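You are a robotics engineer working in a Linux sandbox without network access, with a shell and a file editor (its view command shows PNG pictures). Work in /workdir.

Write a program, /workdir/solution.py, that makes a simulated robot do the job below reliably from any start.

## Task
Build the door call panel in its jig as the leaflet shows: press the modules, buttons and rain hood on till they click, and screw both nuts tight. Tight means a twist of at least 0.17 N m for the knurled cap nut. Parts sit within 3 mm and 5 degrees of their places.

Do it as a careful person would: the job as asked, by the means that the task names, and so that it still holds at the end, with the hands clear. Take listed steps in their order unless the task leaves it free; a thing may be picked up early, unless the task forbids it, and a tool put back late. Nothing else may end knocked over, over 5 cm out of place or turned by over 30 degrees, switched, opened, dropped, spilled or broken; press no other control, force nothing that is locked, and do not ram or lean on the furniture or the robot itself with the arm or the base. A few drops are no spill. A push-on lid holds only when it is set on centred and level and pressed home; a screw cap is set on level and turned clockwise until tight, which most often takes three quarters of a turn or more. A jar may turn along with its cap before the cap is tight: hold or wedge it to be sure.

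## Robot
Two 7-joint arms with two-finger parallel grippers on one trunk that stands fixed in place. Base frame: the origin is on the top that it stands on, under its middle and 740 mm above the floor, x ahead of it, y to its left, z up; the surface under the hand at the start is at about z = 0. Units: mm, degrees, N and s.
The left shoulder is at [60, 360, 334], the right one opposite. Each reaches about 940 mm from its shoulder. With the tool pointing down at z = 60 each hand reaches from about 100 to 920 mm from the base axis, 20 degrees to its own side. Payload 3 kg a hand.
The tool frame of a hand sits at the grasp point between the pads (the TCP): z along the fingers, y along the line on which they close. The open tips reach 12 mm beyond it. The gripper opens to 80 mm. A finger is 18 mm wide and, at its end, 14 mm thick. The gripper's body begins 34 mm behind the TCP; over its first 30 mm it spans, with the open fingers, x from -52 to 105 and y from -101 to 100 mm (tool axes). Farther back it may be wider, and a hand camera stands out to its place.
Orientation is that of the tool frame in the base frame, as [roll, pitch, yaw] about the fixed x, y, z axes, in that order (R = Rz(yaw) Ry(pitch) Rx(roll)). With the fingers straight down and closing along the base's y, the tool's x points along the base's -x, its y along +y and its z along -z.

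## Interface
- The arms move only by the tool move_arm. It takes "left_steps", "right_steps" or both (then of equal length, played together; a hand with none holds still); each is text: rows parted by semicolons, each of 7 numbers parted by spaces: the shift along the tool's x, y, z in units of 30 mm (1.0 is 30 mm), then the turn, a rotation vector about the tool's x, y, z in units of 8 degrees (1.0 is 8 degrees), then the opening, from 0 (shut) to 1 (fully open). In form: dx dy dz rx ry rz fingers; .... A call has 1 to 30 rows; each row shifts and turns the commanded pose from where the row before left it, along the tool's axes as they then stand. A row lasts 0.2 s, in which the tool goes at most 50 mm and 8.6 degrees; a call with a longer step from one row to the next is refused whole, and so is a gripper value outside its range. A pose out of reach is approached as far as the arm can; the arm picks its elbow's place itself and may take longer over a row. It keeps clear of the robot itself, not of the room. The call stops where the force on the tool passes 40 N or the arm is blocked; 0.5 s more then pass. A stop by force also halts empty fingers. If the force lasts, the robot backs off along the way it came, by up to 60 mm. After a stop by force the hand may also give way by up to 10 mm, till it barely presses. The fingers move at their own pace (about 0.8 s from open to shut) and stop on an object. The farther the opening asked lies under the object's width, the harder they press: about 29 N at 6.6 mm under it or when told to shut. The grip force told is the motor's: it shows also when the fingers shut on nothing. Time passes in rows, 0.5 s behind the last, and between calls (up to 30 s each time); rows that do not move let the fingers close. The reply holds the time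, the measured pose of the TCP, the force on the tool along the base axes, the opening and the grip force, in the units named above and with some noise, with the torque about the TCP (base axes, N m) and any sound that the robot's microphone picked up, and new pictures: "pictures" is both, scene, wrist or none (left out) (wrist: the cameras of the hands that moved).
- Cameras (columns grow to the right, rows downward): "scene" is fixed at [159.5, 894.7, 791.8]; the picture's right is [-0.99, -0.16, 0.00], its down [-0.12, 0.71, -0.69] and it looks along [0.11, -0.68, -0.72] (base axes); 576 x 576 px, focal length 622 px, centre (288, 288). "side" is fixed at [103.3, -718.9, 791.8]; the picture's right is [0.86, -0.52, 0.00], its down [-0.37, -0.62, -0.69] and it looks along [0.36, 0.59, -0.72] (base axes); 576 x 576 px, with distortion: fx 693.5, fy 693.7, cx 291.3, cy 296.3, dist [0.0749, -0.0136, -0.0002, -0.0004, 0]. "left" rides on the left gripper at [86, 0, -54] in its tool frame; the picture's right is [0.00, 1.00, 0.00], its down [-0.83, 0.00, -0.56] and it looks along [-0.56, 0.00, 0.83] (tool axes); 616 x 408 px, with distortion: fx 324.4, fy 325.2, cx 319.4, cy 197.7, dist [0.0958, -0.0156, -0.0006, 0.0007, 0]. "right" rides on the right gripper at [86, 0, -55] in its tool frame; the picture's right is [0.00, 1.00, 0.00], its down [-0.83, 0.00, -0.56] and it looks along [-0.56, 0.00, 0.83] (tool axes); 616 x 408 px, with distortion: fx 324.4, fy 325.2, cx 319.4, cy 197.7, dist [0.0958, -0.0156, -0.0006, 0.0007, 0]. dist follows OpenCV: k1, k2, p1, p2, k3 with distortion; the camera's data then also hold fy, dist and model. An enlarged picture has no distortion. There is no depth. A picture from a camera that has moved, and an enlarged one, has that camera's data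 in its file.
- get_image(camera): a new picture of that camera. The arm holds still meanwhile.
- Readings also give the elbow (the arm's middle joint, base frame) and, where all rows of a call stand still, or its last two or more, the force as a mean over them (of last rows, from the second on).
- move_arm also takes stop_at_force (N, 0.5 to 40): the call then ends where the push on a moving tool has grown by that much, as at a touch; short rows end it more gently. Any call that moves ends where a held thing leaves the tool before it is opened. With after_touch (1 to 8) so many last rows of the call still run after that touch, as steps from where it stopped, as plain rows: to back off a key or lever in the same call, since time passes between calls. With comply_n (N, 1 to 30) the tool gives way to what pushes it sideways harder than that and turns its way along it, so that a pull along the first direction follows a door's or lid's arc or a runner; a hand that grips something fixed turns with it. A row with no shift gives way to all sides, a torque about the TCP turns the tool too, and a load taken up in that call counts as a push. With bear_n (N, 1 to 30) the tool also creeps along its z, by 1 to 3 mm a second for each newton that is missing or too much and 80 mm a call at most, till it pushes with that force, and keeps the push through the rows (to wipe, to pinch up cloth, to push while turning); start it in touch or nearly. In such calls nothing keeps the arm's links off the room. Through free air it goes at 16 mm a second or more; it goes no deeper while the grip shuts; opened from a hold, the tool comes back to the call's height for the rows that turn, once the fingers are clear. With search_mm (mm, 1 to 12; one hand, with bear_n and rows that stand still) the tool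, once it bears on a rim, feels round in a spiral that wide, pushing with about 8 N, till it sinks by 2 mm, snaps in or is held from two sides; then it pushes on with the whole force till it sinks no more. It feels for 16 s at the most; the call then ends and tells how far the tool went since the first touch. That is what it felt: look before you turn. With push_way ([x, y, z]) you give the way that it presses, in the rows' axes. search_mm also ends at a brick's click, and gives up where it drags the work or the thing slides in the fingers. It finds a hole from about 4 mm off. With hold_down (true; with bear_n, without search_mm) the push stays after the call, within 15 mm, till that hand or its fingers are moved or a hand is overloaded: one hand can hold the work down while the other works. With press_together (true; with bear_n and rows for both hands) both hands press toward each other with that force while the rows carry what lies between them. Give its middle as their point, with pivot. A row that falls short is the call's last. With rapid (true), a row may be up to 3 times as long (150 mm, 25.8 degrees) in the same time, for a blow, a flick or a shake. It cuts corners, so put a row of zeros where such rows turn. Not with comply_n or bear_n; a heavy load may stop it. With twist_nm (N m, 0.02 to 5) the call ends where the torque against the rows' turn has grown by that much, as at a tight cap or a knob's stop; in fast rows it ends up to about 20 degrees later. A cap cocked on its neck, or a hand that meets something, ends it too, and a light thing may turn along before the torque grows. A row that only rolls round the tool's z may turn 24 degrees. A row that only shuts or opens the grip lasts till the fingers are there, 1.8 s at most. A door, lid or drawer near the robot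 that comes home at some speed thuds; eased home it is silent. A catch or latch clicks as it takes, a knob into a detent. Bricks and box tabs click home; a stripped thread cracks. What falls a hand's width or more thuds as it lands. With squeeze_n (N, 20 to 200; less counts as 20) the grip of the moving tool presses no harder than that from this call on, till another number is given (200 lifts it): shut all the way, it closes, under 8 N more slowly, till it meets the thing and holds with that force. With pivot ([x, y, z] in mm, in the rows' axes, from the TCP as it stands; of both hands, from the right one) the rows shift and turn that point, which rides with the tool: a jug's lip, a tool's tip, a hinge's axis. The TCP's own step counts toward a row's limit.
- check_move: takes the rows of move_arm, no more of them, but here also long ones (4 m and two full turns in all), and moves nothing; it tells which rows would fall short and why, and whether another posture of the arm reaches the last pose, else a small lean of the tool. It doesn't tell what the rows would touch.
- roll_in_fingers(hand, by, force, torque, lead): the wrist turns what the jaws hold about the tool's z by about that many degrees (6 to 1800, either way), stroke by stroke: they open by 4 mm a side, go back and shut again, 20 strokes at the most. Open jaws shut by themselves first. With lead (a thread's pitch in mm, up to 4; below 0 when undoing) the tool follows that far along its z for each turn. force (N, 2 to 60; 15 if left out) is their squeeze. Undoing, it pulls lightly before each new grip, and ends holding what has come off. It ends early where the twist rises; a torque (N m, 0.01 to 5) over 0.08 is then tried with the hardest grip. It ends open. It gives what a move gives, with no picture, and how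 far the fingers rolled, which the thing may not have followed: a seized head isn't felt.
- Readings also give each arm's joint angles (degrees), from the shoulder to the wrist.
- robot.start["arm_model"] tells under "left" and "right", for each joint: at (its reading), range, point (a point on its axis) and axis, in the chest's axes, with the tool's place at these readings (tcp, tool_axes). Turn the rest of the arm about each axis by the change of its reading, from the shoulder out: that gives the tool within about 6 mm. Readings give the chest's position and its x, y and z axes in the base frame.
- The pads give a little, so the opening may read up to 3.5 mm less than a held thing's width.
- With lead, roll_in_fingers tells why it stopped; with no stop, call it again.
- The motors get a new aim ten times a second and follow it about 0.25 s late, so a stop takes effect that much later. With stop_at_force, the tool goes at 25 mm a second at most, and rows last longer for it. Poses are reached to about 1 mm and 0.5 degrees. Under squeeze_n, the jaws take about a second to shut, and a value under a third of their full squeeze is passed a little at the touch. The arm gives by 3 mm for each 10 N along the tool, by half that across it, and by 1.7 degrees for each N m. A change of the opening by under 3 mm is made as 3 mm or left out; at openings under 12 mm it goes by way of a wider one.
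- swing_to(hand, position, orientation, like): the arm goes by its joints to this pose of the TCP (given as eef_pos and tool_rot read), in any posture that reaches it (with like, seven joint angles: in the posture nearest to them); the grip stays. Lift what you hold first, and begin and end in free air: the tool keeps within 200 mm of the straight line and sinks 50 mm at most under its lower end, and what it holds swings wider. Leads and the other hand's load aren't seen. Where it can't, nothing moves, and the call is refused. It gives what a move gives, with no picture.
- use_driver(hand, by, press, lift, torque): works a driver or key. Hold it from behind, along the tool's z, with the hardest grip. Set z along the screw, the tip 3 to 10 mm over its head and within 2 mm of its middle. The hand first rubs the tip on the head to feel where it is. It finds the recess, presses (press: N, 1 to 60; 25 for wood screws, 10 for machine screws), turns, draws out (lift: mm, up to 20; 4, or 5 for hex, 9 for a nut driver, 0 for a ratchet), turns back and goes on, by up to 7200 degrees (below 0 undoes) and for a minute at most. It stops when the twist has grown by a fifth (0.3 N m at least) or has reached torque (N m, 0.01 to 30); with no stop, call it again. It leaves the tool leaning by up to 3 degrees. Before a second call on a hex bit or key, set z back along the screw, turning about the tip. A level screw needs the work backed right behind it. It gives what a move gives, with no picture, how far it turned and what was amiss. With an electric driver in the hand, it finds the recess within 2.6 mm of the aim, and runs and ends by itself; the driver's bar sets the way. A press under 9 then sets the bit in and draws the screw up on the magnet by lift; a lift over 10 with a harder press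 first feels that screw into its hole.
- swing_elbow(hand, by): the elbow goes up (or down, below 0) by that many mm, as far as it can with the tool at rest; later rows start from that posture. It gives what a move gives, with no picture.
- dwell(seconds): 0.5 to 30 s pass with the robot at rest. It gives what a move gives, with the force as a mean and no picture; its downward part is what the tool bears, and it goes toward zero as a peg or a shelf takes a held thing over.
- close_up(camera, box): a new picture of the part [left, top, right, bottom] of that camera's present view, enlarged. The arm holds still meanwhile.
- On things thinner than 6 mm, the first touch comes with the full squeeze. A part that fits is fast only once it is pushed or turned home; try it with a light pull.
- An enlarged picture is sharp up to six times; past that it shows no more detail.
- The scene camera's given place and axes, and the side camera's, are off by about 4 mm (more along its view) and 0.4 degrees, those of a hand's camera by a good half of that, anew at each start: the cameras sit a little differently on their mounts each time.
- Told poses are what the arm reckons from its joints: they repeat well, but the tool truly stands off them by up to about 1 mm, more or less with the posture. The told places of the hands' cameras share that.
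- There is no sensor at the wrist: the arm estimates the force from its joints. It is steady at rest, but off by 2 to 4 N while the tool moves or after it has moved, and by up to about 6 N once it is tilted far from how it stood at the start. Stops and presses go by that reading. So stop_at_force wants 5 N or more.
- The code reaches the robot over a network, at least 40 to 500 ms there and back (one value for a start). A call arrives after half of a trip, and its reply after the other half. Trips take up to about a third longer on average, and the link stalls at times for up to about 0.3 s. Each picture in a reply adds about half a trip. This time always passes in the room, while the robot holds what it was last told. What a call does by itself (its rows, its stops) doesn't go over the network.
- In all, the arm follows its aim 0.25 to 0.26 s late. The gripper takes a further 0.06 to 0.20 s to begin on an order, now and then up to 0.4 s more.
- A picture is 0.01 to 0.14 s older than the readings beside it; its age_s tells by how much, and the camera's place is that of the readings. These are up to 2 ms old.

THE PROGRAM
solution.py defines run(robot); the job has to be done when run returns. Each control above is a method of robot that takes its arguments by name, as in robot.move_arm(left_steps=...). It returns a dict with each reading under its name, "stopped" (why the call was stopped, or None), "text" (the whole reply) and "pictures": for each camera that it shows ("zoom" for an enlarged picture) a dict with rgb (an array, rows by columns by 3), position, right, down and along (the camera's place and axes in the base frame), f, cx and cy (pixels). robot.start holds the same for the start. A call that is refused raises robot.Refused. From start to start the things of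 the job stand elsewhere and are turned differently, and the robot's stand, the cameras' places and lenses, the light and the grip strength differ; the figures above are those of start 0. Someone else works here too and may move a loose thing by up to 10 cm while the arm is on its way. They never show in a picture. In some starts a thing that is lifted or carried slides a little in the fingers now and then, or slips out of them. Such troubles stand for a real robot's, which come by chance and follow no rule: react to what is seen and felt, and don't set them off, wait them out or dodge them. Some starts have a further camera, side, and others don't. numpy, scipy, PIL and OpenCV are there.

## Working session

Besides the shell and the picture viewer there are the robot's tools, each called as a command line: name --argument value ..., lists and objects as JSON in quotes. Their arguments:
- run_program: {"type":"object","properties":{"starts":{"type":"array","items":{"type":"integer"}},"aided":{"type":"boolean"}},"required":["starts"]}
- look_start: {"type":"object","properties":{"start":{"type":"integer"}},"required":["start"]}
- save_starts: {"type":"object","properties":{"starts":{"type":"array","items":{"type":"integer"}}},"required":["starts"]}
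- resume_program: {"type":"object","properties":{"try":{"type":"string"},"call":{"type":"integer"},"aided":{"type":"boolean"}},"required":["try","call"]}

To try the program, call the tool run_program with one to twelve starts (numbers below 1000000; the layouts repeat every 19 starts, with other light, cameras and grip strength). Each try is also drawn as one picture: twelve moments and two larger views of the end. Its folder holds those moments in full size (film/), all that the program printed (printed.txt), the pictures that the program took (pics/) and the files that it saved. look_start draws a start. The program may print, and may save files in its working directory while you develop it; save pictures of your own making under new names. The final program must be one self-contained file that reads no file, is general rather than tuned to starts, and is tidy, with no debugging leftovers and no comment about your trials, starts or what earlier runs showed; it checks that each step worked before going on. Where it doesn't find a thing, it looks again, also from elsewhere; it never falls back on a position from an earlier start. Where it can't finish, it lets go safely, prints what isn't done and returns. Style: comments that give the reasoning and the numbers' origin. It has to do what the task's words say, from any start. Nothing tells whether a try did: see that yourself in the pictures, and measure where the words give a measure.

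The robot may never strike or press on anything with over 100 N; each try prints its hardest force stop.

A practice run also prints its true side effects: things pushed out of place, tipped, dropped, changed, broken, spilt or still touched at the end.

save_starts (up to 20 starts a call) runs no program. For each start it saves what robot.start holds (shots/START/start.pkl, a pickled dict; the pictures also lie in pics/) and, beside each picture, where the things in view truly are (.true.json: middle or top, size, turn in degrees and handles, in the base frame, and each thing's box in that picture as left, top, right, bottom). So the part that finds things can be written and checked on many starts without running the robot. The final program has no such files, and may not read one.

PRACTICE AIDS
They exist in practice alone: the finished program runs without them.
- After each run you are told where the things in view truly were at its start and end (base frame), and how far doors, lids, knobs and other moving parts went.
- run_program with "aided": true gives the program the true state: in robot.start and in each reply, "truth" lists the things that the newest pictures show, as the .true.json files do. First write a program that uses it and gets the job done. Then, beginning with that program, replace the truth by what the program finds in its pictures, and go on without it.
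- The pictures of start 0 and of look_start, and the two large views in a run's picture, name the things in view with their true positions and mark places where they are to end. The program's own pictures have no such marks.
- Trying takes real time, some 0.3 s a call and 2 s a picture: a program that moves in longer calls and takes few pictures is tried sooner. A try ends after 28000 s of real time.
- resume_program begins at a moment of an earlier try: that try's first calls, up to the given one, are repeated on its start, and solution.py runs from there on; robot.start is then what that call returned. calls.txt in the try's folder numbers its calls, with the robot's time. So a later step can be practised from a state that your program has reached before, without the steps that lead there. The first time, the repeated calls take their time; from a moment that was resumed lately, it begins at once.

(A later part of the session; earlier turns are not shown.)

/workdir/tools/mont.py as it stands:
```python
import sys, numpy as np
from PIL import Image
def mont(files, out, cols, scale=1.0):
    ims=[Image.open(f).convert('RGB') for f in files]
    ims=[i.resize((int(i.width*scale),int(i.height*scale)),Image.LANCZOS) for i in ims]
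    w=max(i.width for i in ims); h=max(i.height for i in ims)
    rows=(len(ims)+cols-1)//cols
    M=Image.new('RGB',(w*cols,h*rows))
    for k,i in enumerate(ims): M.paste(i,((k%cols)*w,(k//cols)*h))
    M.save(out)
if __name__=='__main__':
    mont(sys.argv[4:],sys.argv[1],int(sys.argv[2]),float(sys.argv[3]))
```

```bash
cd /workdir; P=runs/065_start4131/pics; python3 tools/mont.py /tmp/m1.png 4 0.5 $(for n in 1027 1031 1040 1045 1054 1059 1084 1087 1125 1131 1136 1152 1157 1162 1166 1181; do echo $P/${n}_zoom.png; done); python3 tools/mont.py /tmp/m2.png 4 0.5 $(for n in 1290 1310 1318 1346 1353 1375 1384 1409 1431 1456 1479 1488 1499 1503 1514 1519 1522 1525 1550 1561 1565 1575 1581 1584 1606 1612 1625 1631 ; do echo $P/${n}_zoom.png; done); sed -n 975,1030p runs/065_start4131/calls.txt | tr '\n' ';'
```

```text
975 1738.1 s move_arm;976 1740.1 s move_arm;977 1744.1 s move_arm;978 1745.4 s dwell;979 1745.7 s close_up;980 1748.6 s move_arm;981 1751.3 s move_arm;982 1752.9 s move_arm;983 1754.6 s move_arm;984 1757.0 s move_arm;985 1758.6 s swing_to;986 1759.0 s check_move;987 1760.3 s dwell;988 1760.6 s close_up;989 1762.9 s swing_to;990 1763.2 s check_move;991 1764.5 s dwell;992 1764.8 s close_up;993 1766.0 s move_arm;994 1768.8 s move_arm;995 1770.8 s move_arm;996 1772.8 s move_arm;997 1774.4 s move_arm;998 1776.2 s swing_to;999 1777.5 s swing_to;1000 1780.1 s swing_to;1001 1781.8 s swing_to;1002 1783.7 s swing_to;1003 1786.3 s swing_to;1004 1788.0 s swing_to;1005 1790.2 s swing_to;1006 1792.2 s swing_to;1007 1794.0 s swing_to;1008 1795.8 s swing_to;1009 1797.8 s swing_to;1010 1799.7 s swing_to;1011 1802.2 s swing_to;1012 1804.2 s swing_to;1013 1806.2 s swing_to;1014 1808.1 s swing_to;1015 1810.1 s move_arm;1016 1811.4 s dwell;1017 1811.7 s close_up;1018 1813.7 s swing_to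;1019 1815.1 s dwell;1020 1815.4 s close_up;1021 1818.2 s swing_to;1022 1819.5 s dwell;1023 1819.8 s close_up;1024 1822.5 s swing_to;1025 1823.8 s dwell;1026 1824.1 s close_up;1027 1826.3 s swing_to;1028 1827.6 s dwell;1029 1827.9 s close_up;1030 1831.4 s swing_to;
```

View /tmp/m1.png

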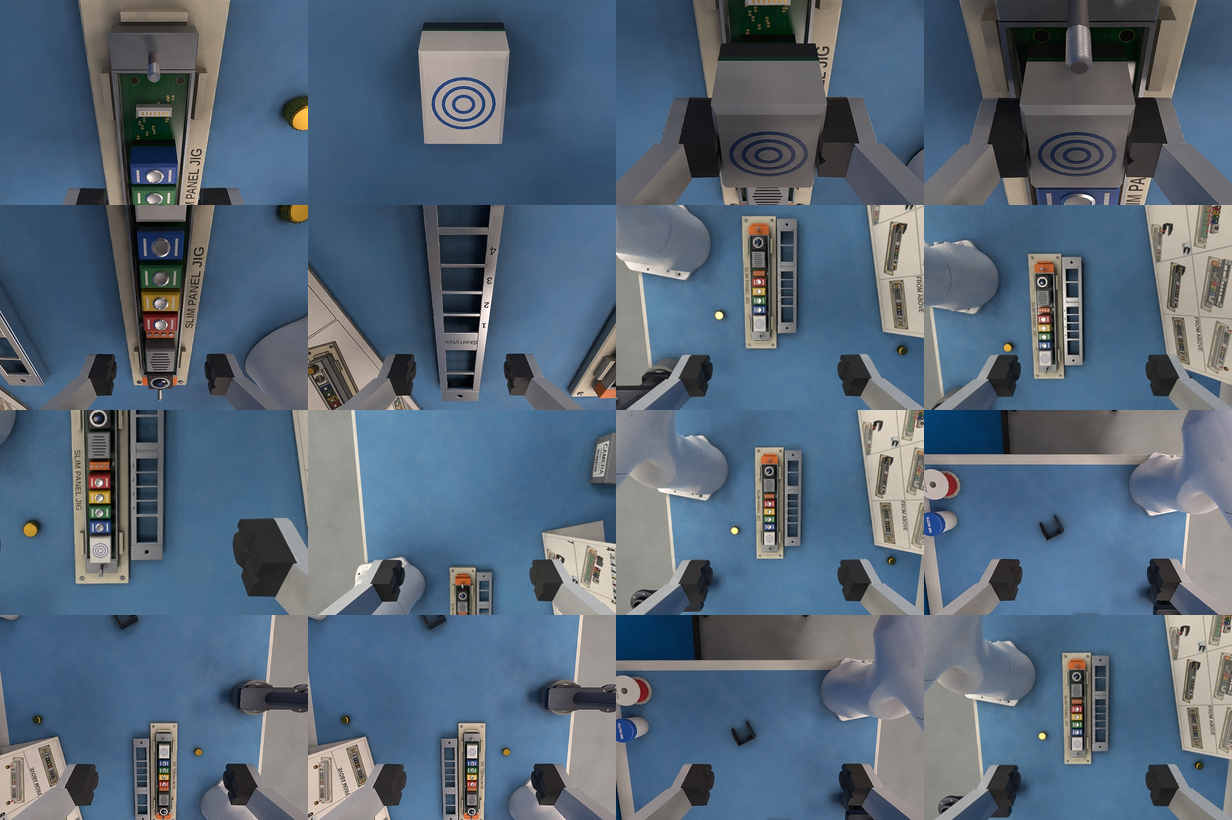

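View /tmp/m2.png

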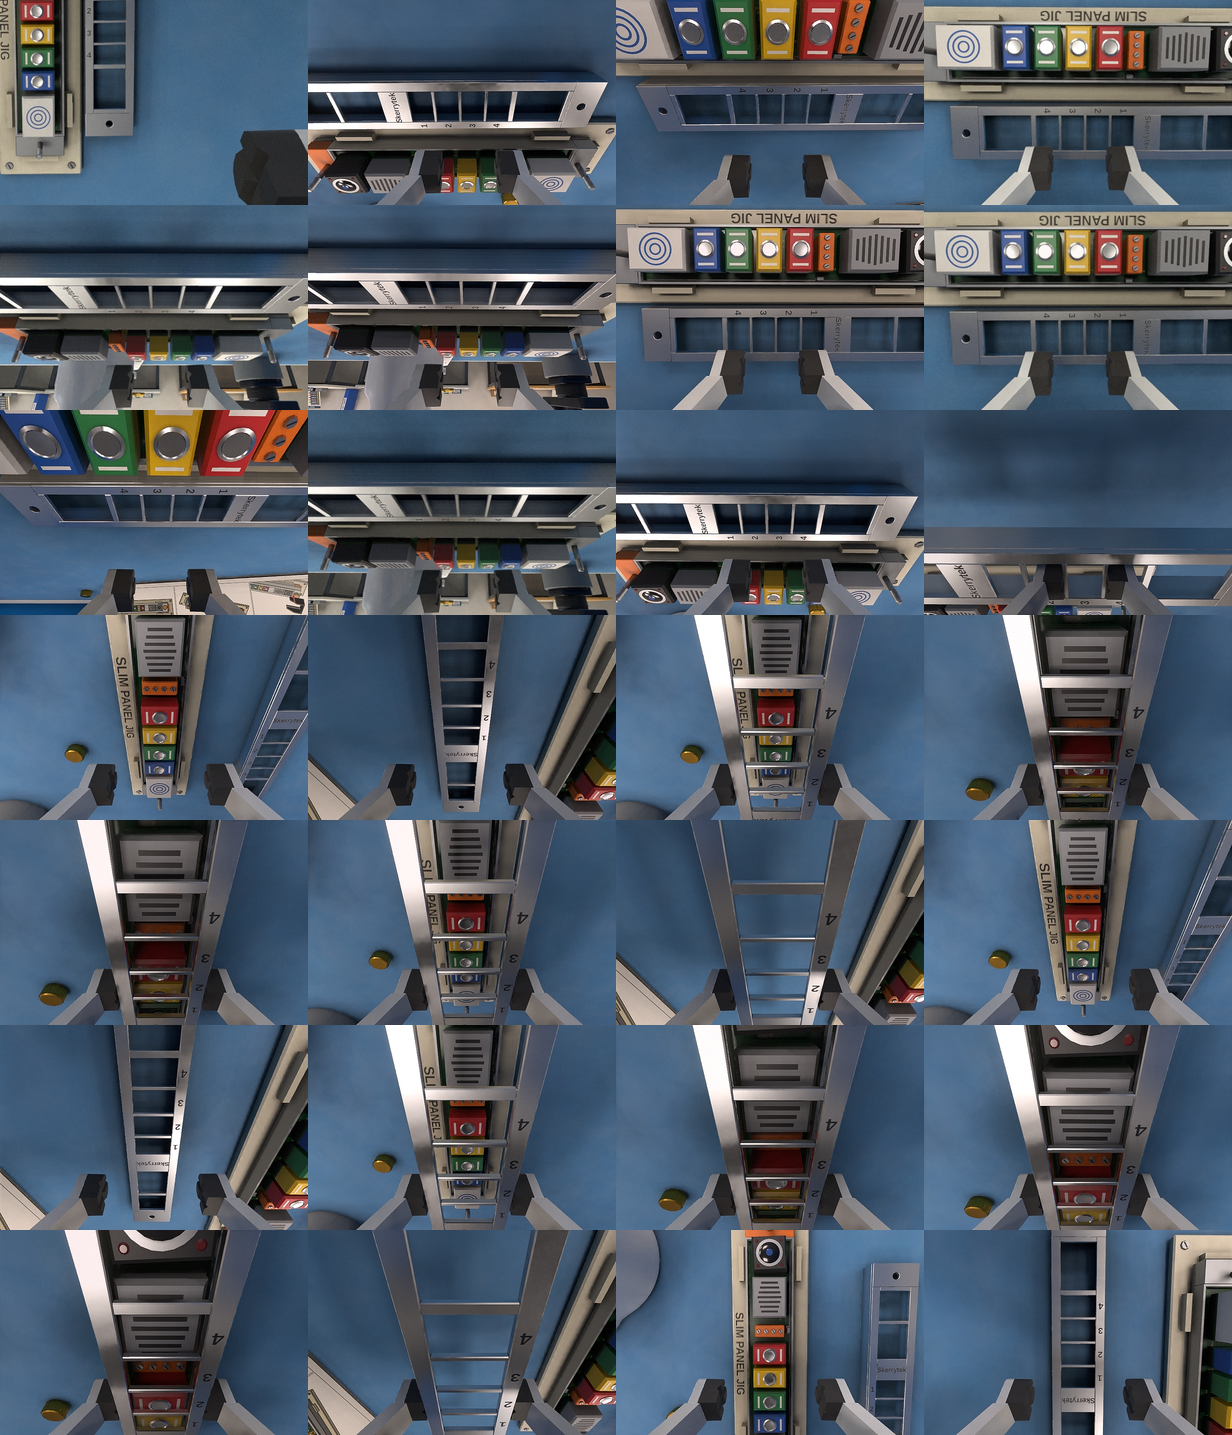

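```bash
cd /workdir; cat src/68_finder.py; cat src/35_search.py
```

```text
# ---------------------------------------------------------------------------------------------
# Finding the things
# ---------------------------------------------------------------------------------------------

# A right match mostly scores over 0.6, and a wrong one under 0.4. Between these two bounds, a
# match counts only till a better one is found.
SEEN, SURE = 0.42, 0.55


class Finder:
    def __init__(self, room, arms):
        self.room, self.arms = room, arms

    def overlook(self, x, y, z):
        """Bring a camera to a point, looking about straight down; gives its arm."""
        # The picture's long side should run along the table's depth, and each arm keep to its side.
        yaws = np.arange(0, 360, 30)
        turns = np.array([turn(z=yaw) @ turn(y=26) @ DOWN for yaw in yaws])
        options = []
        for arm, side in zip(self.arms, (1, -1)):
            tools = np.array([shift(*([x, y, z] - (T @ arm.camera)[:3, 3])) @ T for T in turns])
            postures, costs = arm.postures(tools)
            costs += 2 + side * (2 * np.sin(np.radians(yaws)) - (y - 50) / 100)
            costs[self.room.travel_gap(tools, arm.gap, None) < 15] = np.inf
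            options += zip(costs, [arm] * len(yaws), postures, tools)
        for cost, arm, q, tool in sorted(options, key=lambda option: option[0])[:4]:
            if np.isfinite(cost):
                with contextlib.suppress(Trouble):
                    arm.travel(q, tool)
                    arm.grip(80)
                    return arm
        raise Trouble('no camera can be brought there')

    def whole_view(self, arm):
        """A picture of all that the hand sees; the first one also calibrates its camera."""
        if arm.mat is None:
            view = arm.look()
            camera, support = fit_mount(view)
            if support > 0.6:
                arm.camera, arm.mat = camera, view.mat
        return arm.look()

    def missing(self, is_long):
        return [t for t in self.room.things if t.score < SURE and t.shape.is_long == is_long]

    def find_long(self, views):
        for thing in self.missing(True):
            for view in views:
                cells = on_ground(view, self.room.unexplained(view, thing))
                spots = GROUND[::2, ::2][ndimage.binary_dilation(cells, iterations=2)[::2, ::2]]
                for score, _, pose in identify(view, {thing.kind: 0}, spots, 10)[:1]:
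                    if thing.kind == 'fascia' and thing.searches:
                        # It may have fallen, and from above it looks much the same either way up.
                        score = min(score, SURE - 0.05)
                    if score > max(thing.score, SEEN):
                        thing.put(pose, score)

    def patches(self, view):
        """Corners of the ground round each unexplained patch that could be a small part or two."""
        count, labels = cv2.connectedComponents(cv2.morphologyEx(
            self.room.unexplained(view, *self.missing(False)), cv2.MORPH_CLOSE, np.ones((5, 5))))
        found = []
        for label in range(1, count):
            uv = np.argwhere(labels == label)[:, ::-1]
            places = view.ground(uv, 10)
            low, high = places.min(0), places.max(0)
            area = len(uv) * (norm(low - view.eye) / view.f) ** 2
            # A nut covers 400 square mm, the hood up to 4000.
            if area > 150 and norm(high - low) < 170 and view.inside(uv, 3).all():
                found.append((low, high))
        return sorted(found, key=lambda corners: norm(sum(corners) / 2 - view.eye))

    def find_small(self, arm, view):
        tried = []
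        while self.missing(False):
            fresh = [(low, high) for low, high in self.patches(view)
                     if all(norm(low - a) + norm(high - b) > 15 for a, b in tried)]
            if not fresh:
                return
            tried.append(fresh[0])
            low, high = fresh[0]
            middle, (dx, dy, _) = (low + high) / 2, np.maximum((high - low) / 2 - 15, 15)
            zoom = arm.look(middle + np.outer((-1, 1), [dx + 30, dy + 30, 0]))
            spots = middle[:2] + np.mgrid[-dx:dx + 1:5, -dy:dy + 1:5].reshape(2, -1).T
            # Of two nuts, the less sure one is sought. A part that was surely seen elsewhere has to
            # match much better here; upside down, the buttons all look alike.
            loose = {t.kind: t for t in sorted(self.room.things, key=lambda t: -t.score)
                     if not t.seated and not t.shape.is_long}
            kinds = {kind: 0.1 * (thing.score >= SURE) for kind, thing in loose.items()}
            for score, kind, pose in identify(zoom, kinds, spots, 5):
                if score > max(loose[kind].score, SEEN):
                    loose[kind].put(pose, score)
                    break

    def scan(self, x, y, z):
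        """Look down from a point: forget the loose things that are gone, and find missing ones."""
        arm = self.overlook(x, y, z)
        view = self.whole_view(arm)
        for thing in self.room.things:
            if thing.pose is not None and not thing.seated:
                # Out of sight a thing scores 0.3, so it is kept; the bare mat scores next to 0.
                if paint_scores(view, paint_template(*thing.item), thing.pose[None]) < 0.22:
                    thing.lose()
        self.find_long([view])
        self.find_small(arm, view)

    def survey(self, dx=0, dy=0):
        """Chart the whole table from four points, 520 mm up; each sees 600 mm of its width."""
        points = [(350 + dx, y + dy, 520) for y in (590, 220, -450, -110)]
        views = [self.whole_view(self.overlook(*point)) for point in points]
        bare = self.room.chart_mat(views)
        self.find_long(views)
        for point in points[::-1]:
            if self.missing(False) or self.missing(True):
                self.scan(*point)
        self.room.chart_clutter(views, bare)

    def views_round(self, thing, point, height, corners=None):
        """Pictures from three sides of a point, in which what was to be expected counts less."""
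        x, y, _ = point.clip((260, -600, 0), (480, 700, 0))     # between the bases and the leaflet
        views = []
        for dx, dy in ((90, 0), (-40, -100), (-40, 100)):
            with contextlib.suppress(Trouble):
                view = self.overlook(x + dx, y + dy, height).look(corners)
                view.paints = view.paints * (1 - 0.6 * self.room.expected(view, thing)[..., None])
                views.append(view)
        if len(views) < 2:
            raise Trouble('no camera can be brought there')
        return views

    def rummage(self, thing, point):
        """Look round a point for a thing that may lie on others, or lean against them."""
        shape, views = thing.shape, self.views_round(thing, point, 500)
        cells = np.mgrid[-220:221:5, -220:221:5, 5:66:10].reshape(3, -1).T + point * (1, 1, 0)
        cells = cells[self.room.on_mat(cells)]
        # Where its paints show unexpectedly in all pictures, something like it is.
        likeness = np.zeros(len(cells))
        for view in views:
            uv = (view.project(cells) + 1.5).clip(0, np.array(view.rgb.shape[1::-1])).astype(int)
            maps = view.open_paints[..., np.unique(shape.paints)].max(2)
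            likeness += cv2.blur(maps, (7, 7))[uv[:, 1], uv[:, 0]]
        cells, tried = cells[np.argsort(-likeness)[:3000]], []
        guesses = [guess for rest in shape.rests
                   for guess in tumble_search(views, shape, rest, 50, cells, 15)]
        for _, guess in sorted(guesses, key=lambda entry: -entry[0]):
            middle = apply(guess, shape.middle)
            if len(tried) < 3 and all(norm(middle - other) > 40 for other in tried):
                tried.append(middle)
                if self.inspect(thing, guess) >= SURE:
                    return

    def inspect(self, thing, guess):
        """Settle from close by how a thing lies, if it is about where it is guessed to be."""
        shape, middle = thing.shape, apply(guess, thing.shape.middle)
        corners = apply(guess, box_corners(shape.bounds + (-20, 20)))
        views = self.views_round(thing, middle, 470 if shape.is_long else 330, corners)
        # By paint alone a narrow face fits within a wide one, so the edges tell the leans apart.
        rows, template = [], paint_template(shape)
        for rest, lean in itertools.product(shape.rests, (5, 20, 50)):
            for _, guess in tumble_search(views, shape, rest, lean, middle[None], 3):
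                pose, support = settle(shape, guess, views, *aslant(shape, guess, 2.5))
                paint = np.mean([paint_scores(view, template, pose[None]) for view in views])
                count = sum(len(view.visible(shape, pose)) for view in views)
                rows.append((pose, paint, support, count))
        poses, paints, supports, counts = map(np.array, zip(*rows))
        # A face that shows few edges finds them all more easily.
        scores = paints ** 0.5 * (0.2 + supports * (counts / max(counts.max(), 1)) ** 0.2)
        if scores.max() > max(thing.score, SEEN):
            thing.put(poses[scores.argmax()], scores.max(), aslant=True)
        return scores.max()

    def seek(self, thing):
        """Look for a thing round where it was last, then all over the table, then on the panel."""
        looks = [functools.partial(self.survey, *offset) for offset in ((-80, 90), (70, -90))]
        if thing.last_seen is not None:
            x, y, _ = thing.last_seen.clip((230, -600, 0), (480, 700, 0))
            near = [functools.partial(self.scan, *at, 450) for at in ((x, y), (x + 60, y + 90))]
            # Where the quick look has misled before, the thorough one comes first.
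            near.insert(0 if thing.searches % 3 == 2 else 2,
                        functools.partial(self.rummage, thing, thing.last_seen))
            looks = near + looks
        jig = self.room.things[0]
        if jig.seated:
            looks.append(functools.partial(self.rummage, thing, jig.middle))
        thing.searches += 1
        for look in looks:
            with contextlib.suppress(Trouble):
                look()
                if SEEN < thing.score < SURE and not thing.aslant:
                    self.inspect(thing, thing.pose)
            if thing.score >= SURE:
                break
        return thing.pose is not None


# ---------------------------------------------------------------------------------------------
# Searching a picture for a shape
# ---------------------------------------------------------------------------------------------

def paint_template(shape, T=None, rim=0):
    """Sample points of a shape, as it lies in a pose or any way up: place, normal and paint.

    A rim of mat, so many mm outside the shape, keeps it from matching inside something larger.
    """
    up = np.zeros(3) if T is None else T[2, :3]
    rows = np.c_[shape.skin, shape.normals, shape.paints][shape.normals @ up > -0.5]
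    # Small patches of another paint tell the ends apart, so they get more than their share.
    groups = [rows[rows[:, 6] == paint] for paint in np.unique(rows[:, 6])]
    rows = [group[:min(90, int(2.5 * len(group) ** 0.5))] for group in groups]
    if rim:
        level, height = np.delete(np.eye(3), np.abs(up).argmax(), 0), shape.size @ np.abs(up)
        for t in np.linspace(-0.9, 0.9, 12):
            for side in np.array([(1, t), (-1, t), (t, 1), (t, -1)]) @ level:
                place = shape.middle + side * (shape.size / 2 + rim) - up * height / 2
                # With this normal the point faces the eye unless the shape stands before it.
                normal = (np.trunc(side) * min(height, 25) / rim + up) / 2
                rows.append([np.r_[place, normal, 0]])
    return np.vstack(rows).astype(np.float32)


def paint_scores(view, template, poses):
    """For each pose, the share of the template's points that show in their paint."""
    cx, cy = view.centre + 1.5      # one for the maps' border, and a half for rounding
    lens = np.array([[view.f, 0, cx], [0, view.f, cy], [0, 0, 1]])
    places = np.c_[template[:, :3], np.ones(len(template), np.float32)].T
    paints = template[:, 6].astype(np.int32)
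    rows, cols, _ = view.open_paints.shape
    scores = []
    for T in np.array_split(poses, len(poses) // 2000 + 1):
        p = (lens @ (inverse(view.pose) @ T)[:, :3]).astype(np.float32).reshape(-1, 4) @ places
        depth = np.maximum(p[2::3], 1)
        u = (p[0::3] / depth).clip(0, cols - 1).astype(np.int32)
        v = (p[1::3] / depth).clip(0, rows - 1).astype(np.int32)
        sight = np.einsum('nij,ni->nj', T[:, :3, :3], view.eye - T[:, :3, 3]).astype(np.float32)
        facing = np.maximum(sight @ template[:, 3:6].T, 0)
        fits = view.open_paints.ravel()[(v * cols + u) * len(PAINTS) + paints]
        scores.append((fits * facing).sum(1) / (facing.sum(1) + 1e-6))
    return np.concatenate(scores)


def level_steps(steps):
    """Poses from rows of x, y and yaw."""
    T = np.tile(np.eye(4), (len(steps), 1, 1))
    c, s = np.cos(np.radians(steps[:, 2])), np.sin(np.radians(steps[:, 2]))
    T[:, 0, 0], T[:, 0, 1], T[:, 1, 0], T[:, 1, 1], T[:, :2, 3] = c, -s, s, c, steps[:, :2]
    return T


def paint_search(view, shape, rest, spots, pitch, count):
    """The best few (score, pose) of a resting shape over spots that lie `pitch` apart."""
    template = paint_template(shape, rest, 0.7 * pitch)
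    reach = np.linalg.norm(apply(rest, shape.corners)[:, :2], axis=1).max()
    twist = min(30, math.degrees(1.5 * pitch / reach))
    turns = len(shape.symmetries) if abs(rest[2, 2]) > 0.9 else 1
    yaws = np.arange(0, 360 / turns, twist)
    steps = np.c_[np.repeat(spots[:, :2], len(yaws), 0), np.tile(yaws, len(spots))]

    def rate(steps):
        return paint_scores(view, template, level_steps(steps) @ rest)

    def distinct(steps, scores, count):
        kept = []
        while len(kept) < count and scores.max(initial=0) > 0:
            kept.append(scores.argmax())
            off = steps - steps[kept[-1]]
            turned = np.abs((off[:, 2] * turns + 180) % 360 - 180) / turns
            scores = np.where((np.hypot(*off[:, :2].T) < reach / 2) & (turned < 35), 0, scores)
        return kept

    steps = steps[distinct(steps, rate(steps), 5 * count)]
    if not len(steps):
        return []
    around = np.array(list(itertools.product((0, -1, 1), repeat=3))) * [pitch, pitch, twist]
    for scale in (0.7, 0.5, 0.3, 0.15):
        tried = steps[:, None] + scale * around
        scores = rate(tried.reshape(-1, 3)).reshape(len(steps), -1)
        steps, scores = tried[np.arange(len(steps)), scores.argmax(1)], scores.max(1)
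    return [(scores[i], level_steps(steps)[i] @ rest) for i in distinct(steps, scores, count)]


def lying(shape, error):
    """The freedom of a thing on the table whose ends are known to so many mm."""
    return [error, error, 0.5, 0.1, 0.1, min(120 * error / shape.size.max(), 8)]


def aslant(shape, pose, error):
    """The freedom of a thing that may lie any way, and its axes. From above, heights show least."""
    roll, swing = 120 * error / shape.size[1], 120 * error / shape.size.max()
    return [error, error, 2 * error, roll, 2 * swing, swing], turn(z=heading(pose[:3, 0]))


def settle(shape, guess, views, freedom, axes=np.eye(4)):
    """fit_pose for a thing that is newly found, and may lie any way up.

    A nut looks alike from both ends, but for the hole that shows as a dark middle.
    """
    for _ in range(2):
        T, support = fit_pose(shape, guess, views, freedom, axes)
        if shape is not SHAPES['nut'] or abs(T[2, 2]) < 0.5:
            return T, support
        upright = T[2, 2] > 0
        rings = apply(T, [circle(0, 0, r, shape.size[2] * upright) for r in (1.5, 7)])
        middle, face = np.median(sample(views[0].smooth, views[0].project(rings))[..., 0], axis=1)
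        if upright == (middle > 0.6 * face):
            return T, support
        guess = T @ shift(z=shape.size[2]) @ turn(x=180)
    return T, 0.0


def confirm(view, shape, guess):
    """Fit a guess to the edges; gives (score, pose), where paint and edges must both agree."""
    T, support = settle(shape, guess, [view], lying(shape, 2.5))
    paint = paint_scores(view, paint_template(shape, T, 4), T[None])[0]
    return paint * (1 + support) / 2, T


def oddness(shape, rest):
    """A handicap for a match: things mostly lie as low as they can, and seldom upside down."""
    heights = [apply(T, shape.corners)[:, 2].max() for T in (rest, *shape.rests)]
    return 0.005 * (heights[0] - min(heights)) + 0.1 * (rest[2, 2] < -0.5)


def identify(view, kinds, spots, pitch):
    """What may lie at some spots: (score, kind, pose) for the likeliest few, the best first.

    kinds: for each kind that is sought, a handicap that comes off its scores.
    """
    rough = [(score - oddness(SHAPES[kind], rest) - kinds[kind], kind, T)
             for kind in kinds for rest in SHAPES[kind].rests[:1 if SHAPES[kind].is_long else None]
             for score, T in paint_search(view, SHAPES[kind], rest, spots, pitch, 2)]
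    rough.sort(key=lambda entry: -entry[0])
    found = []
    for rank, (_, kind, guess) in enumerate(rough[:10]):
        shape = SHAPES[kind]
        # Paint tells little of a thing's turn, so the best guesses are tried turned too.
        yaws = (0, 180) if shape.is_long else (0, -22, 22, 45, -90, 90, 180)
        for yaw in yaws if rank < 2 else (0,):
            turned = nudge(guess, np.r_[0, 0, 0, 0, 0, yaw], apply(guess, shape.middle))
            score, T = confirm(view, shape, turned)
            found.append((score - oddness(shape, T) - kinds[kind], kind, T))
    return sorted(found, key=lambda entry: -entry[0])


def scatter(poses, shape, error, rng):
    """The poses, each shifted and turned at random by about so many mm."""
    steps = np.tile(np.eye(4), (len(poses), 1, 1))
    by, about = rng.normal(0, error, (2, len(poses), 3))
    about *= 120 / np.array([shape.size[1], *[shape.size.max()] * 2])
    steps[:, :3, :3] = Rotation.from_rotvec(about, degrees=True).as_matrix()
    steps[:, :3, 3] = by + shape.middle - steps[:, :3, :3] @ shape.middle
    return poses @ steps


def tumble_search(views, shape, rest, lean, middles, count):
    """The best few poses of a shape near one of some points, leaning off a rest by so many degrees.

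    Of many random poses the best ones breed, each apart from the others, in ever smaller steps.
    """
    rng, template = np.random.default_rng(0), paint_template(shape)

    def rate(poses):
        lowest = (poses[:, 2, :3] @ box_corners(shape.bounds).T).min(1) + poses[:, 2, 3]
        scores = np.mean([paint_scores(view, template, poses) for view in views], axis=0)
        leans = np.degrees(np.arccos((poses[:, 2, :3] @ rest[2, :3]).clip(-1, 1)))
        return scores - 0.02 * (np.maximum(-2 - lowest, 0) + np.maximum(leans - lean, 0))

    poses = level_steps(np.c_[np.zeros((40000, 2)), rng.uniform(0, 360, 40000)]) @ rest
    poses[:, :3, 3] = rng.choice(middles, len(poses)) - poses[:, :3, :3] @ shape.middle
    poses = scatter(poses, shape, 4, rng)
    poses = poses[np.argsort(-rate(poses))[:120]]
    for error in (6, 5, 4, 3, 2, 2, 1, 1):
        tried = scatter(np.tile(poses, (40, 1, 1)), shape, error, rng)
        tried[:len(poses)] = poses
        scores = rate(tried).reshape(40, -1)
        poses = tried.reshape(40, -1, 4, 4)[scores.argmax(0), np.arange(len(poses))]
    kept = []
    for score, T in sorted(zip(scores.max(0), poses), key=lambda entry: -entry[0]):
        if all(corner_miss(shape, T @ S, U) > 6 for _, U in kept for S in shape.symmetries):
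            kept.append((score, T))
        if len(kept) == count:
            break
    return kept


def corner_miss(shape, A, B):
    """How far a shape's corners lie apart in two poses, at the most."""
    return np.linalg.norm(apply(A, shape.corners) - apply(B, shape.corners), axis=1).max()


def fit_mount(view):
    """How a hand's camera truly sits on the tool, from where the fingertips show in its picture."""
    (fingers, tool), view.blockers = view.blockers[0], []
    # Mounts are off by about 1.5 mm across the view, 2.5 mm along it, and 0.2 degrees.
    seen, support = fit_pose(fingers, tool, [view], [2, 2, 3, 0.2, 0.2, 0.2], view.pose)
    return inverse(seen) @ view.pose, support
```

```bash
cd /workdir; cat src/30_fit.py; grep -n "fascia" -n src/20_shapes.py
```

```text
# ---------------------------------------------------------------------------------------------
# Fitting a shape's edges to pictures
# ---------------------------------------------------------------------------------------------

def camera_pose(picture):
    T = shift(*picture['position'])
    axes = np.column_stack([picture[key] for key in ('right', 'down', 'along')])
    T[:3, :3] = Rotation.from_matrix(axes).as_matrix()
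    return T


class View:
    """An undistorted picture with its camera's pose (x right, y down, z along the view)."""

    def __init__(self, picture, pose, mat=None):
        self.rgb = np.asarray(picture['rgb'])
        self.f = picture['f']
        self.centre = np.array([picture['cx'], picture['cy']]) - 0.5    # pixel middles at integers
        self.pose = pose
        self.mat = mat_colour(self.rgb) if mat is None else mat
        self.blockers = []      # (shape, pose) of what is known to stand in the picture
        self.robot = np.zeros((0, 4))       # spheres round the robot's links: x, y, z, radius
        self.smooth = cv2.GaussianBlur(self.rgb.astype(np.float32), (0, 0), 0.8)

    def paints(self):
        return paint_maps(self.smooth, self.mat)

    def hidden(self):
        """The pixels that the robot and the blockers take up."""
        v, u = np.indices(self.rgb.shape[:2])[:, ::4, ::4]
        rays = np.dstack([u - self.centre[0], v - self.centre[1], np.full(u.shape, self.f)])
        centres = apply(inverse(self.pose), self.robot[:, :3])
        along = (rays / np.linalg.norm(rays, axis=2, keepdims=True) @ centres.T).clip(min=0)
        hit = (np.square(centres).sum(1) - along ** 2 < self.robot[:, 3] ** 2).any(2)
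        robot = cv2.resize(hit.astype(np.uint8), self.rgb.shape[1::-1]) > 0
        return robot | self.covered(self.blockers, 2)

    def open_paints(self):
        """The paint maps with a border; there and behind the robot, any paint may be."""
        maps = np.where(self.hidden[..., None], 0.3, self.paints)
        return np.pad(maps, ((1, 1), (1, 1), (0, 0)), constant_values=0.3)

    @property
    def eye(self):
        return self.pose[:3, 3]

    def project(self, points):
        p = apply(inverse(self.pose), points)
        return self.f * p[..., :2] / np.maximum(p[..., 2:], 1.0) + self.centre

    def ground(self, uv, z=0.0):
        """Where the rays through some pixels meet a level plane."""
        rays = np.c_[(uv - self.centre) / self.f, np.ones(len(uv))] @ self.pose[:3, :3].T
        return self.eye + rays * (z - self.eye[2]) / np.minimum(rays[:, 2:], -0.05)

    def inside(self, uv, margin=0):
        rows, cols = self.rgb.shape[:2]
        return ((uv >= margin) & (uv <= np.array([cols, rows]) - 1 - margin)).all(-1)

    def outline(self, corners):
        return cv2.convexHull(self.project(corners).clip(-9000, 9000).round().astype(np.int32))

    def covered(self, items, grow=1):
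        """The pixels that some (shape, pose) take up."""
        mask = np.zeros(self.rgb.shape[:2], np.uint8)
        for shape, T in items:
            for _, corners in shape.solids:
                cv2.fillConvexPoly(mask, self.outline(apply(T, corners)), 1)
        return cv2.dilate(mask, None, iterations=grow) > 0

    def visible(self, shape, T):
        """Indices of the shape's edge points that this view shows."""
        points = apply(T, shape.points)
        uv = self.project(points)
        index = np.flatnonzero(self.inside(uv, 4))
        for other, U in [(shape, T), *self.blockers]:
            back = inverse(U)
            index = index[~other.hides(apply(back, self.eye), apply(back, points[index]))]
        # Lines that are seen end on, or behind each other, must not outweigh the rest.
        cells = uv[index] // (0.8 * self.f / norm(points.mean(0) - self.eye))
        return np.sort(index[np.unique(cells @ (1, 4096), return_index=True)[1]])


def sample(image, uv):
    """Bilinear samples of an image at an n x m x 2 array of pixel places."""
    uv = uv.astype(np.float32)
    return cv2.remap(image, uv[..., 0], uv[..., 1], cv2.INTER_LINEAR,
                     borderMode=cv2.BORDER_REPLICATE)


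class Profiles:
    """The picture's edges that run beside a shape's edge points, up to `reach` mm off.

    Per point: `jacobian`, how a nudge of the shape about the centre moves it across its edge;
    `places` (mm across) and `strengths` (0 to 1) of the edges found that way, pixel by pixel.
    """

    def __init__(self, view, shape, T, index, reach, centre):
        points = apply(T, shape.points[index])
        uv = view.project(points)
        along = view.project(points + 0.1 * shape.tangents[index] @ T[:3, :3].T) - uv
        self.scale = view.f / np.maximum((points - view.eye) @ view.pose[:3, 2], 1.0)   # px per mm
        length = np.linalg.norm(along, axis=1) + 1e-9
        along /= length[:, None]
        across = along[:, ::-1] * [-1, 1]
        slant = (across * (uv - view.centre)).sum(1, keepdims=True) / view.f
        direction = np.hstack([across, -slant]) @ view.pose[:3, :3].T
        self.jacobian = np.hstack([direction, np.cross(points - centre, direction) * math.pi / 180])

        n = int(np.clip(reach * self.scale.max(), 3, 120)) + 2
        steps = np.arange(-n, n + 1.0)
        grid = uv[:, None] + across[:, None] * steps[None, :, None]
        before, here, after = (sample(view.smooth, grid + k * along[:, None]) for k in (-2, 0, 2))
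        profile = (before + here + after) / 3
        slope = np.linalg.norm(profile[:, 2:] - profile[:, :-2], axis=2) / 2
        # An edge that crosses the model's at a wide angle belongs to something else.
        lengthwise = np.linalg.norm(after - before, axis=2)[:, 2:-2] / 4
        left, peak, right = slope[:, :-2], slope[:, 1:-1], slope[:, 2:]
        is_peak = (peak > left) & (peak >= right) & (lengthwise < 0.7 * peak)
        is_peak &= (length > 0.02 * self.scale)[:, None]      # not seen end on
        fraction = 0.5 * (left - right) / np.minimum(left - 2 * peak + right, -1e-9)
        self.places = (steps[2:-2] + is_peak * fraction) / self.scale[:, None]
        # Contrast makes an edge as strong in the shade as in the light; the offset keeps the
        # grain in black areas from counting. Grain gives up to 0.015, real edges 0.04 and more.
        contrast = peak / (profile[:, 2:-2].mean(2) + 25)
        self.strengths = is_peak * contrast ** 3 / (contrast ** 3 + 0.03 ** 3)

    def support(self, nudges, tolerance):
        """For each nudge, the number of points that then lie on an edge."""
        sigma = max(tolerance * self.scale.mean(), 0.9)
        table = ndimage.gaussian_filter1d(self.strengths, sigma, mode='constant')
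        table = np.pad(np.minimum(table * sigma * math.sqrt(2 * math.pi), 1), ((0, 0), (1, 1)))
        column = (nudges @ self.jacobian.T) * self.scale + table.shape[1] / 2
        return table[np.arange(len(table)), column.clip(0, table.shape[1] - 1).astype(int)].sum(1)

    def nearest(self, tolerance):
        """Per point: the offset to the edges close by, a weight for it, and its support."""
        sigma = np.maximum(tolerance, 0.9 / self.scale)[:, None]
        belief = self.strengths * np.exp(-0.5 * (self.places / sigma) ** 2)
        total = belief.sum(1)
        return (belief * self.places).sum(1) / (total + 1e-9), total / (total + 0.15), belief.max(1)


def fit_pose(shape, guess, views, freedom, axes=np.eye(4)):
    """Pull a guessed pose onto the pictures' edges.

    freedom: how far the pose is likely to be off the guess, along and about the given axes.
    Gives the pose and the share of the visible edge points that lie on a picture's edge.
    """
    basis = np.kron(np.eye(2), axes[:3, :3]) * freedom      # x is the nudge in these units
    centre = apply(guess, shape.middle)

    def pose(x):
        return nudge(guess, basis @ x, centre)

    def profiles(x, shown, reach):
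        return [Profiles(view, shape, pose(x), index, reach, centre + (basis @ x)[:3])
                for view, index in shown]

    def showing(x, most):
        shown = [(view, view.visible(shape, pose(x))) for view in views]
        return [(view, i[::len(i) // most + 1]) for view, i in shown if len(i) >= 8]

    # Edges run side by side a millimetre or two apart, so the whole range is searched first:
    # the best of many random nudges breed ever closer ones.
    rng, shown = np.random.default_rng(0), showing(np.zeros(6), 250)
    if not shown:
        return guess, 0.0
    moves = np.vstack([p.jacobian for p in profiles(np.zeros(6), shown, 0)]) @ basis
    effect = np.sqrt(np.square(moves).mean(0)) + 1e-6
    tolerance, count = norm(effect), len(moves)
    found = profiles(np.zeros(6), shown, 3 * tolerance)
    x = np.vstack([np.zeros(6), rng.normal(0, 1, (1500, 6))])
    for tolerance in tolerance / np.array([4, 7, 12, 20]):
        merit = sum(p.support(x @ basis.T, tolerance) for p in found) / count
        best = x[np.argsort(0.004 * np.square(x).sum(1) - merit)[:40]]
        steps = rng.normal(0, 1, (20, *best.shape)) * np.minimum(tolerance / effect, 0.5)
        x = np.vstack([best, *(best + steps)])

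    x = best[0]
    for tolerance in (max(2 * tolerance, 0.4), max(tolerance, 0.25), 0.2):
        shown = showing(x, 500)
        if not shown:
            return guess, 0.0
        for _ in range(3):
            A, b, support = np.eye(6), -x, []
            for p in profiles(x, shown, 2.5 * tolerance):
                offset, weight, seen = p.nearest(tolerance)
                # Neighbouring points share their errors, so each counts for less than one.
                J, weight = p.jacobian @ basis, weight / (0.3 + 2 * tolerance) ** 2
                A, b = A + J.T @ (J * weight[:, None]), b + J.T @ (weight * offset)
                support.append(seen)
            x = x + np.linalg.solve(A, b)
    return pose(x), float(np.concatenate(support).mean())
209:def fascia_shape():
335:          'fascia': fascia_shape(), 'nut': nut_shape(), 'hood': hood_shape(),
```

```bash
cd /workdir; P=runs/065_start4131/pics; python3 tools/mont.py /tmp/m3.png 4 0.5 $(for n in 1625 1631 1663 1667 1670 1674 1677 1680 1683 1686 1690 1693 ; do echo $P/${n}_zoom.png; done) runs/065_start4131/film/10_2985s.png; sed -n 1538,1590p runs/065_start4131/calls.txt | tr '\n' ';'
```

```text
1538 2918.3 s move_arm;1539 2922.9 s move_arm;1540 2924.6 s move_arm;1541 2926.3 s move_arm;1542 2928.7 s move_arm;1543 2930.8 s swing_to;1544 2932.8 s swing_to;1545 2934.9 s swing_to;1546 2935.9 s swing_to;1547 2936.2 s check_move;1548 2937.5 s dwell;1549 2937.8 s close_up;1550 2940.2 s swing_to;1551 2942.1 s swing_to;1552 2944.1 s swing_to;1553 2944.4 s check_move;1554 2945.7 s dwell;1555 2946.0 s close_up;1556 2947.2 s move_arm;1557 2950.0 s move_arm;1558 2952.0 s move_arm;1559 2953.9 s move_arm;1560 2955.7 s move_arm;1561 2957.0 s swing_to;1562 2959.1 s swing_to;1563 2961.6 s swing_to;1564 2963.2 s move_arm;1565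 2964.5 s swing_to;1566 2967.6 s swing_to;1567 2970.1 s swing_to;1568 2972.1 s swing_to;1569 2974.7 s swing_to;1570 2975.7 s swing_to;1571 2976.7 s swing_to;1572 2977.8 s swing_to;1573 2980.4 s swing_to;1574 2982.8 s swing_to;1575 2985.4 s swing_to;1576 2988.0 s swing_to;1577 2989.8 s swing_to;1578 2992.7 s swing_to;1579 2994.7 s swing_to;1580 2996.6 s swing_to;1581 2999.3 s swing_to;1582 3001.2 s swing_to;1583 3003.2 s swing_to;1584 3004.6 s move_arm;1585 3005.9 s dwell;1586 3006.2 s close_up;1587 3008.2 s swing_to;1588 3009.7 s swing_to;1589 3011.0 s dwell;1590 3011.3 s close_up;
```

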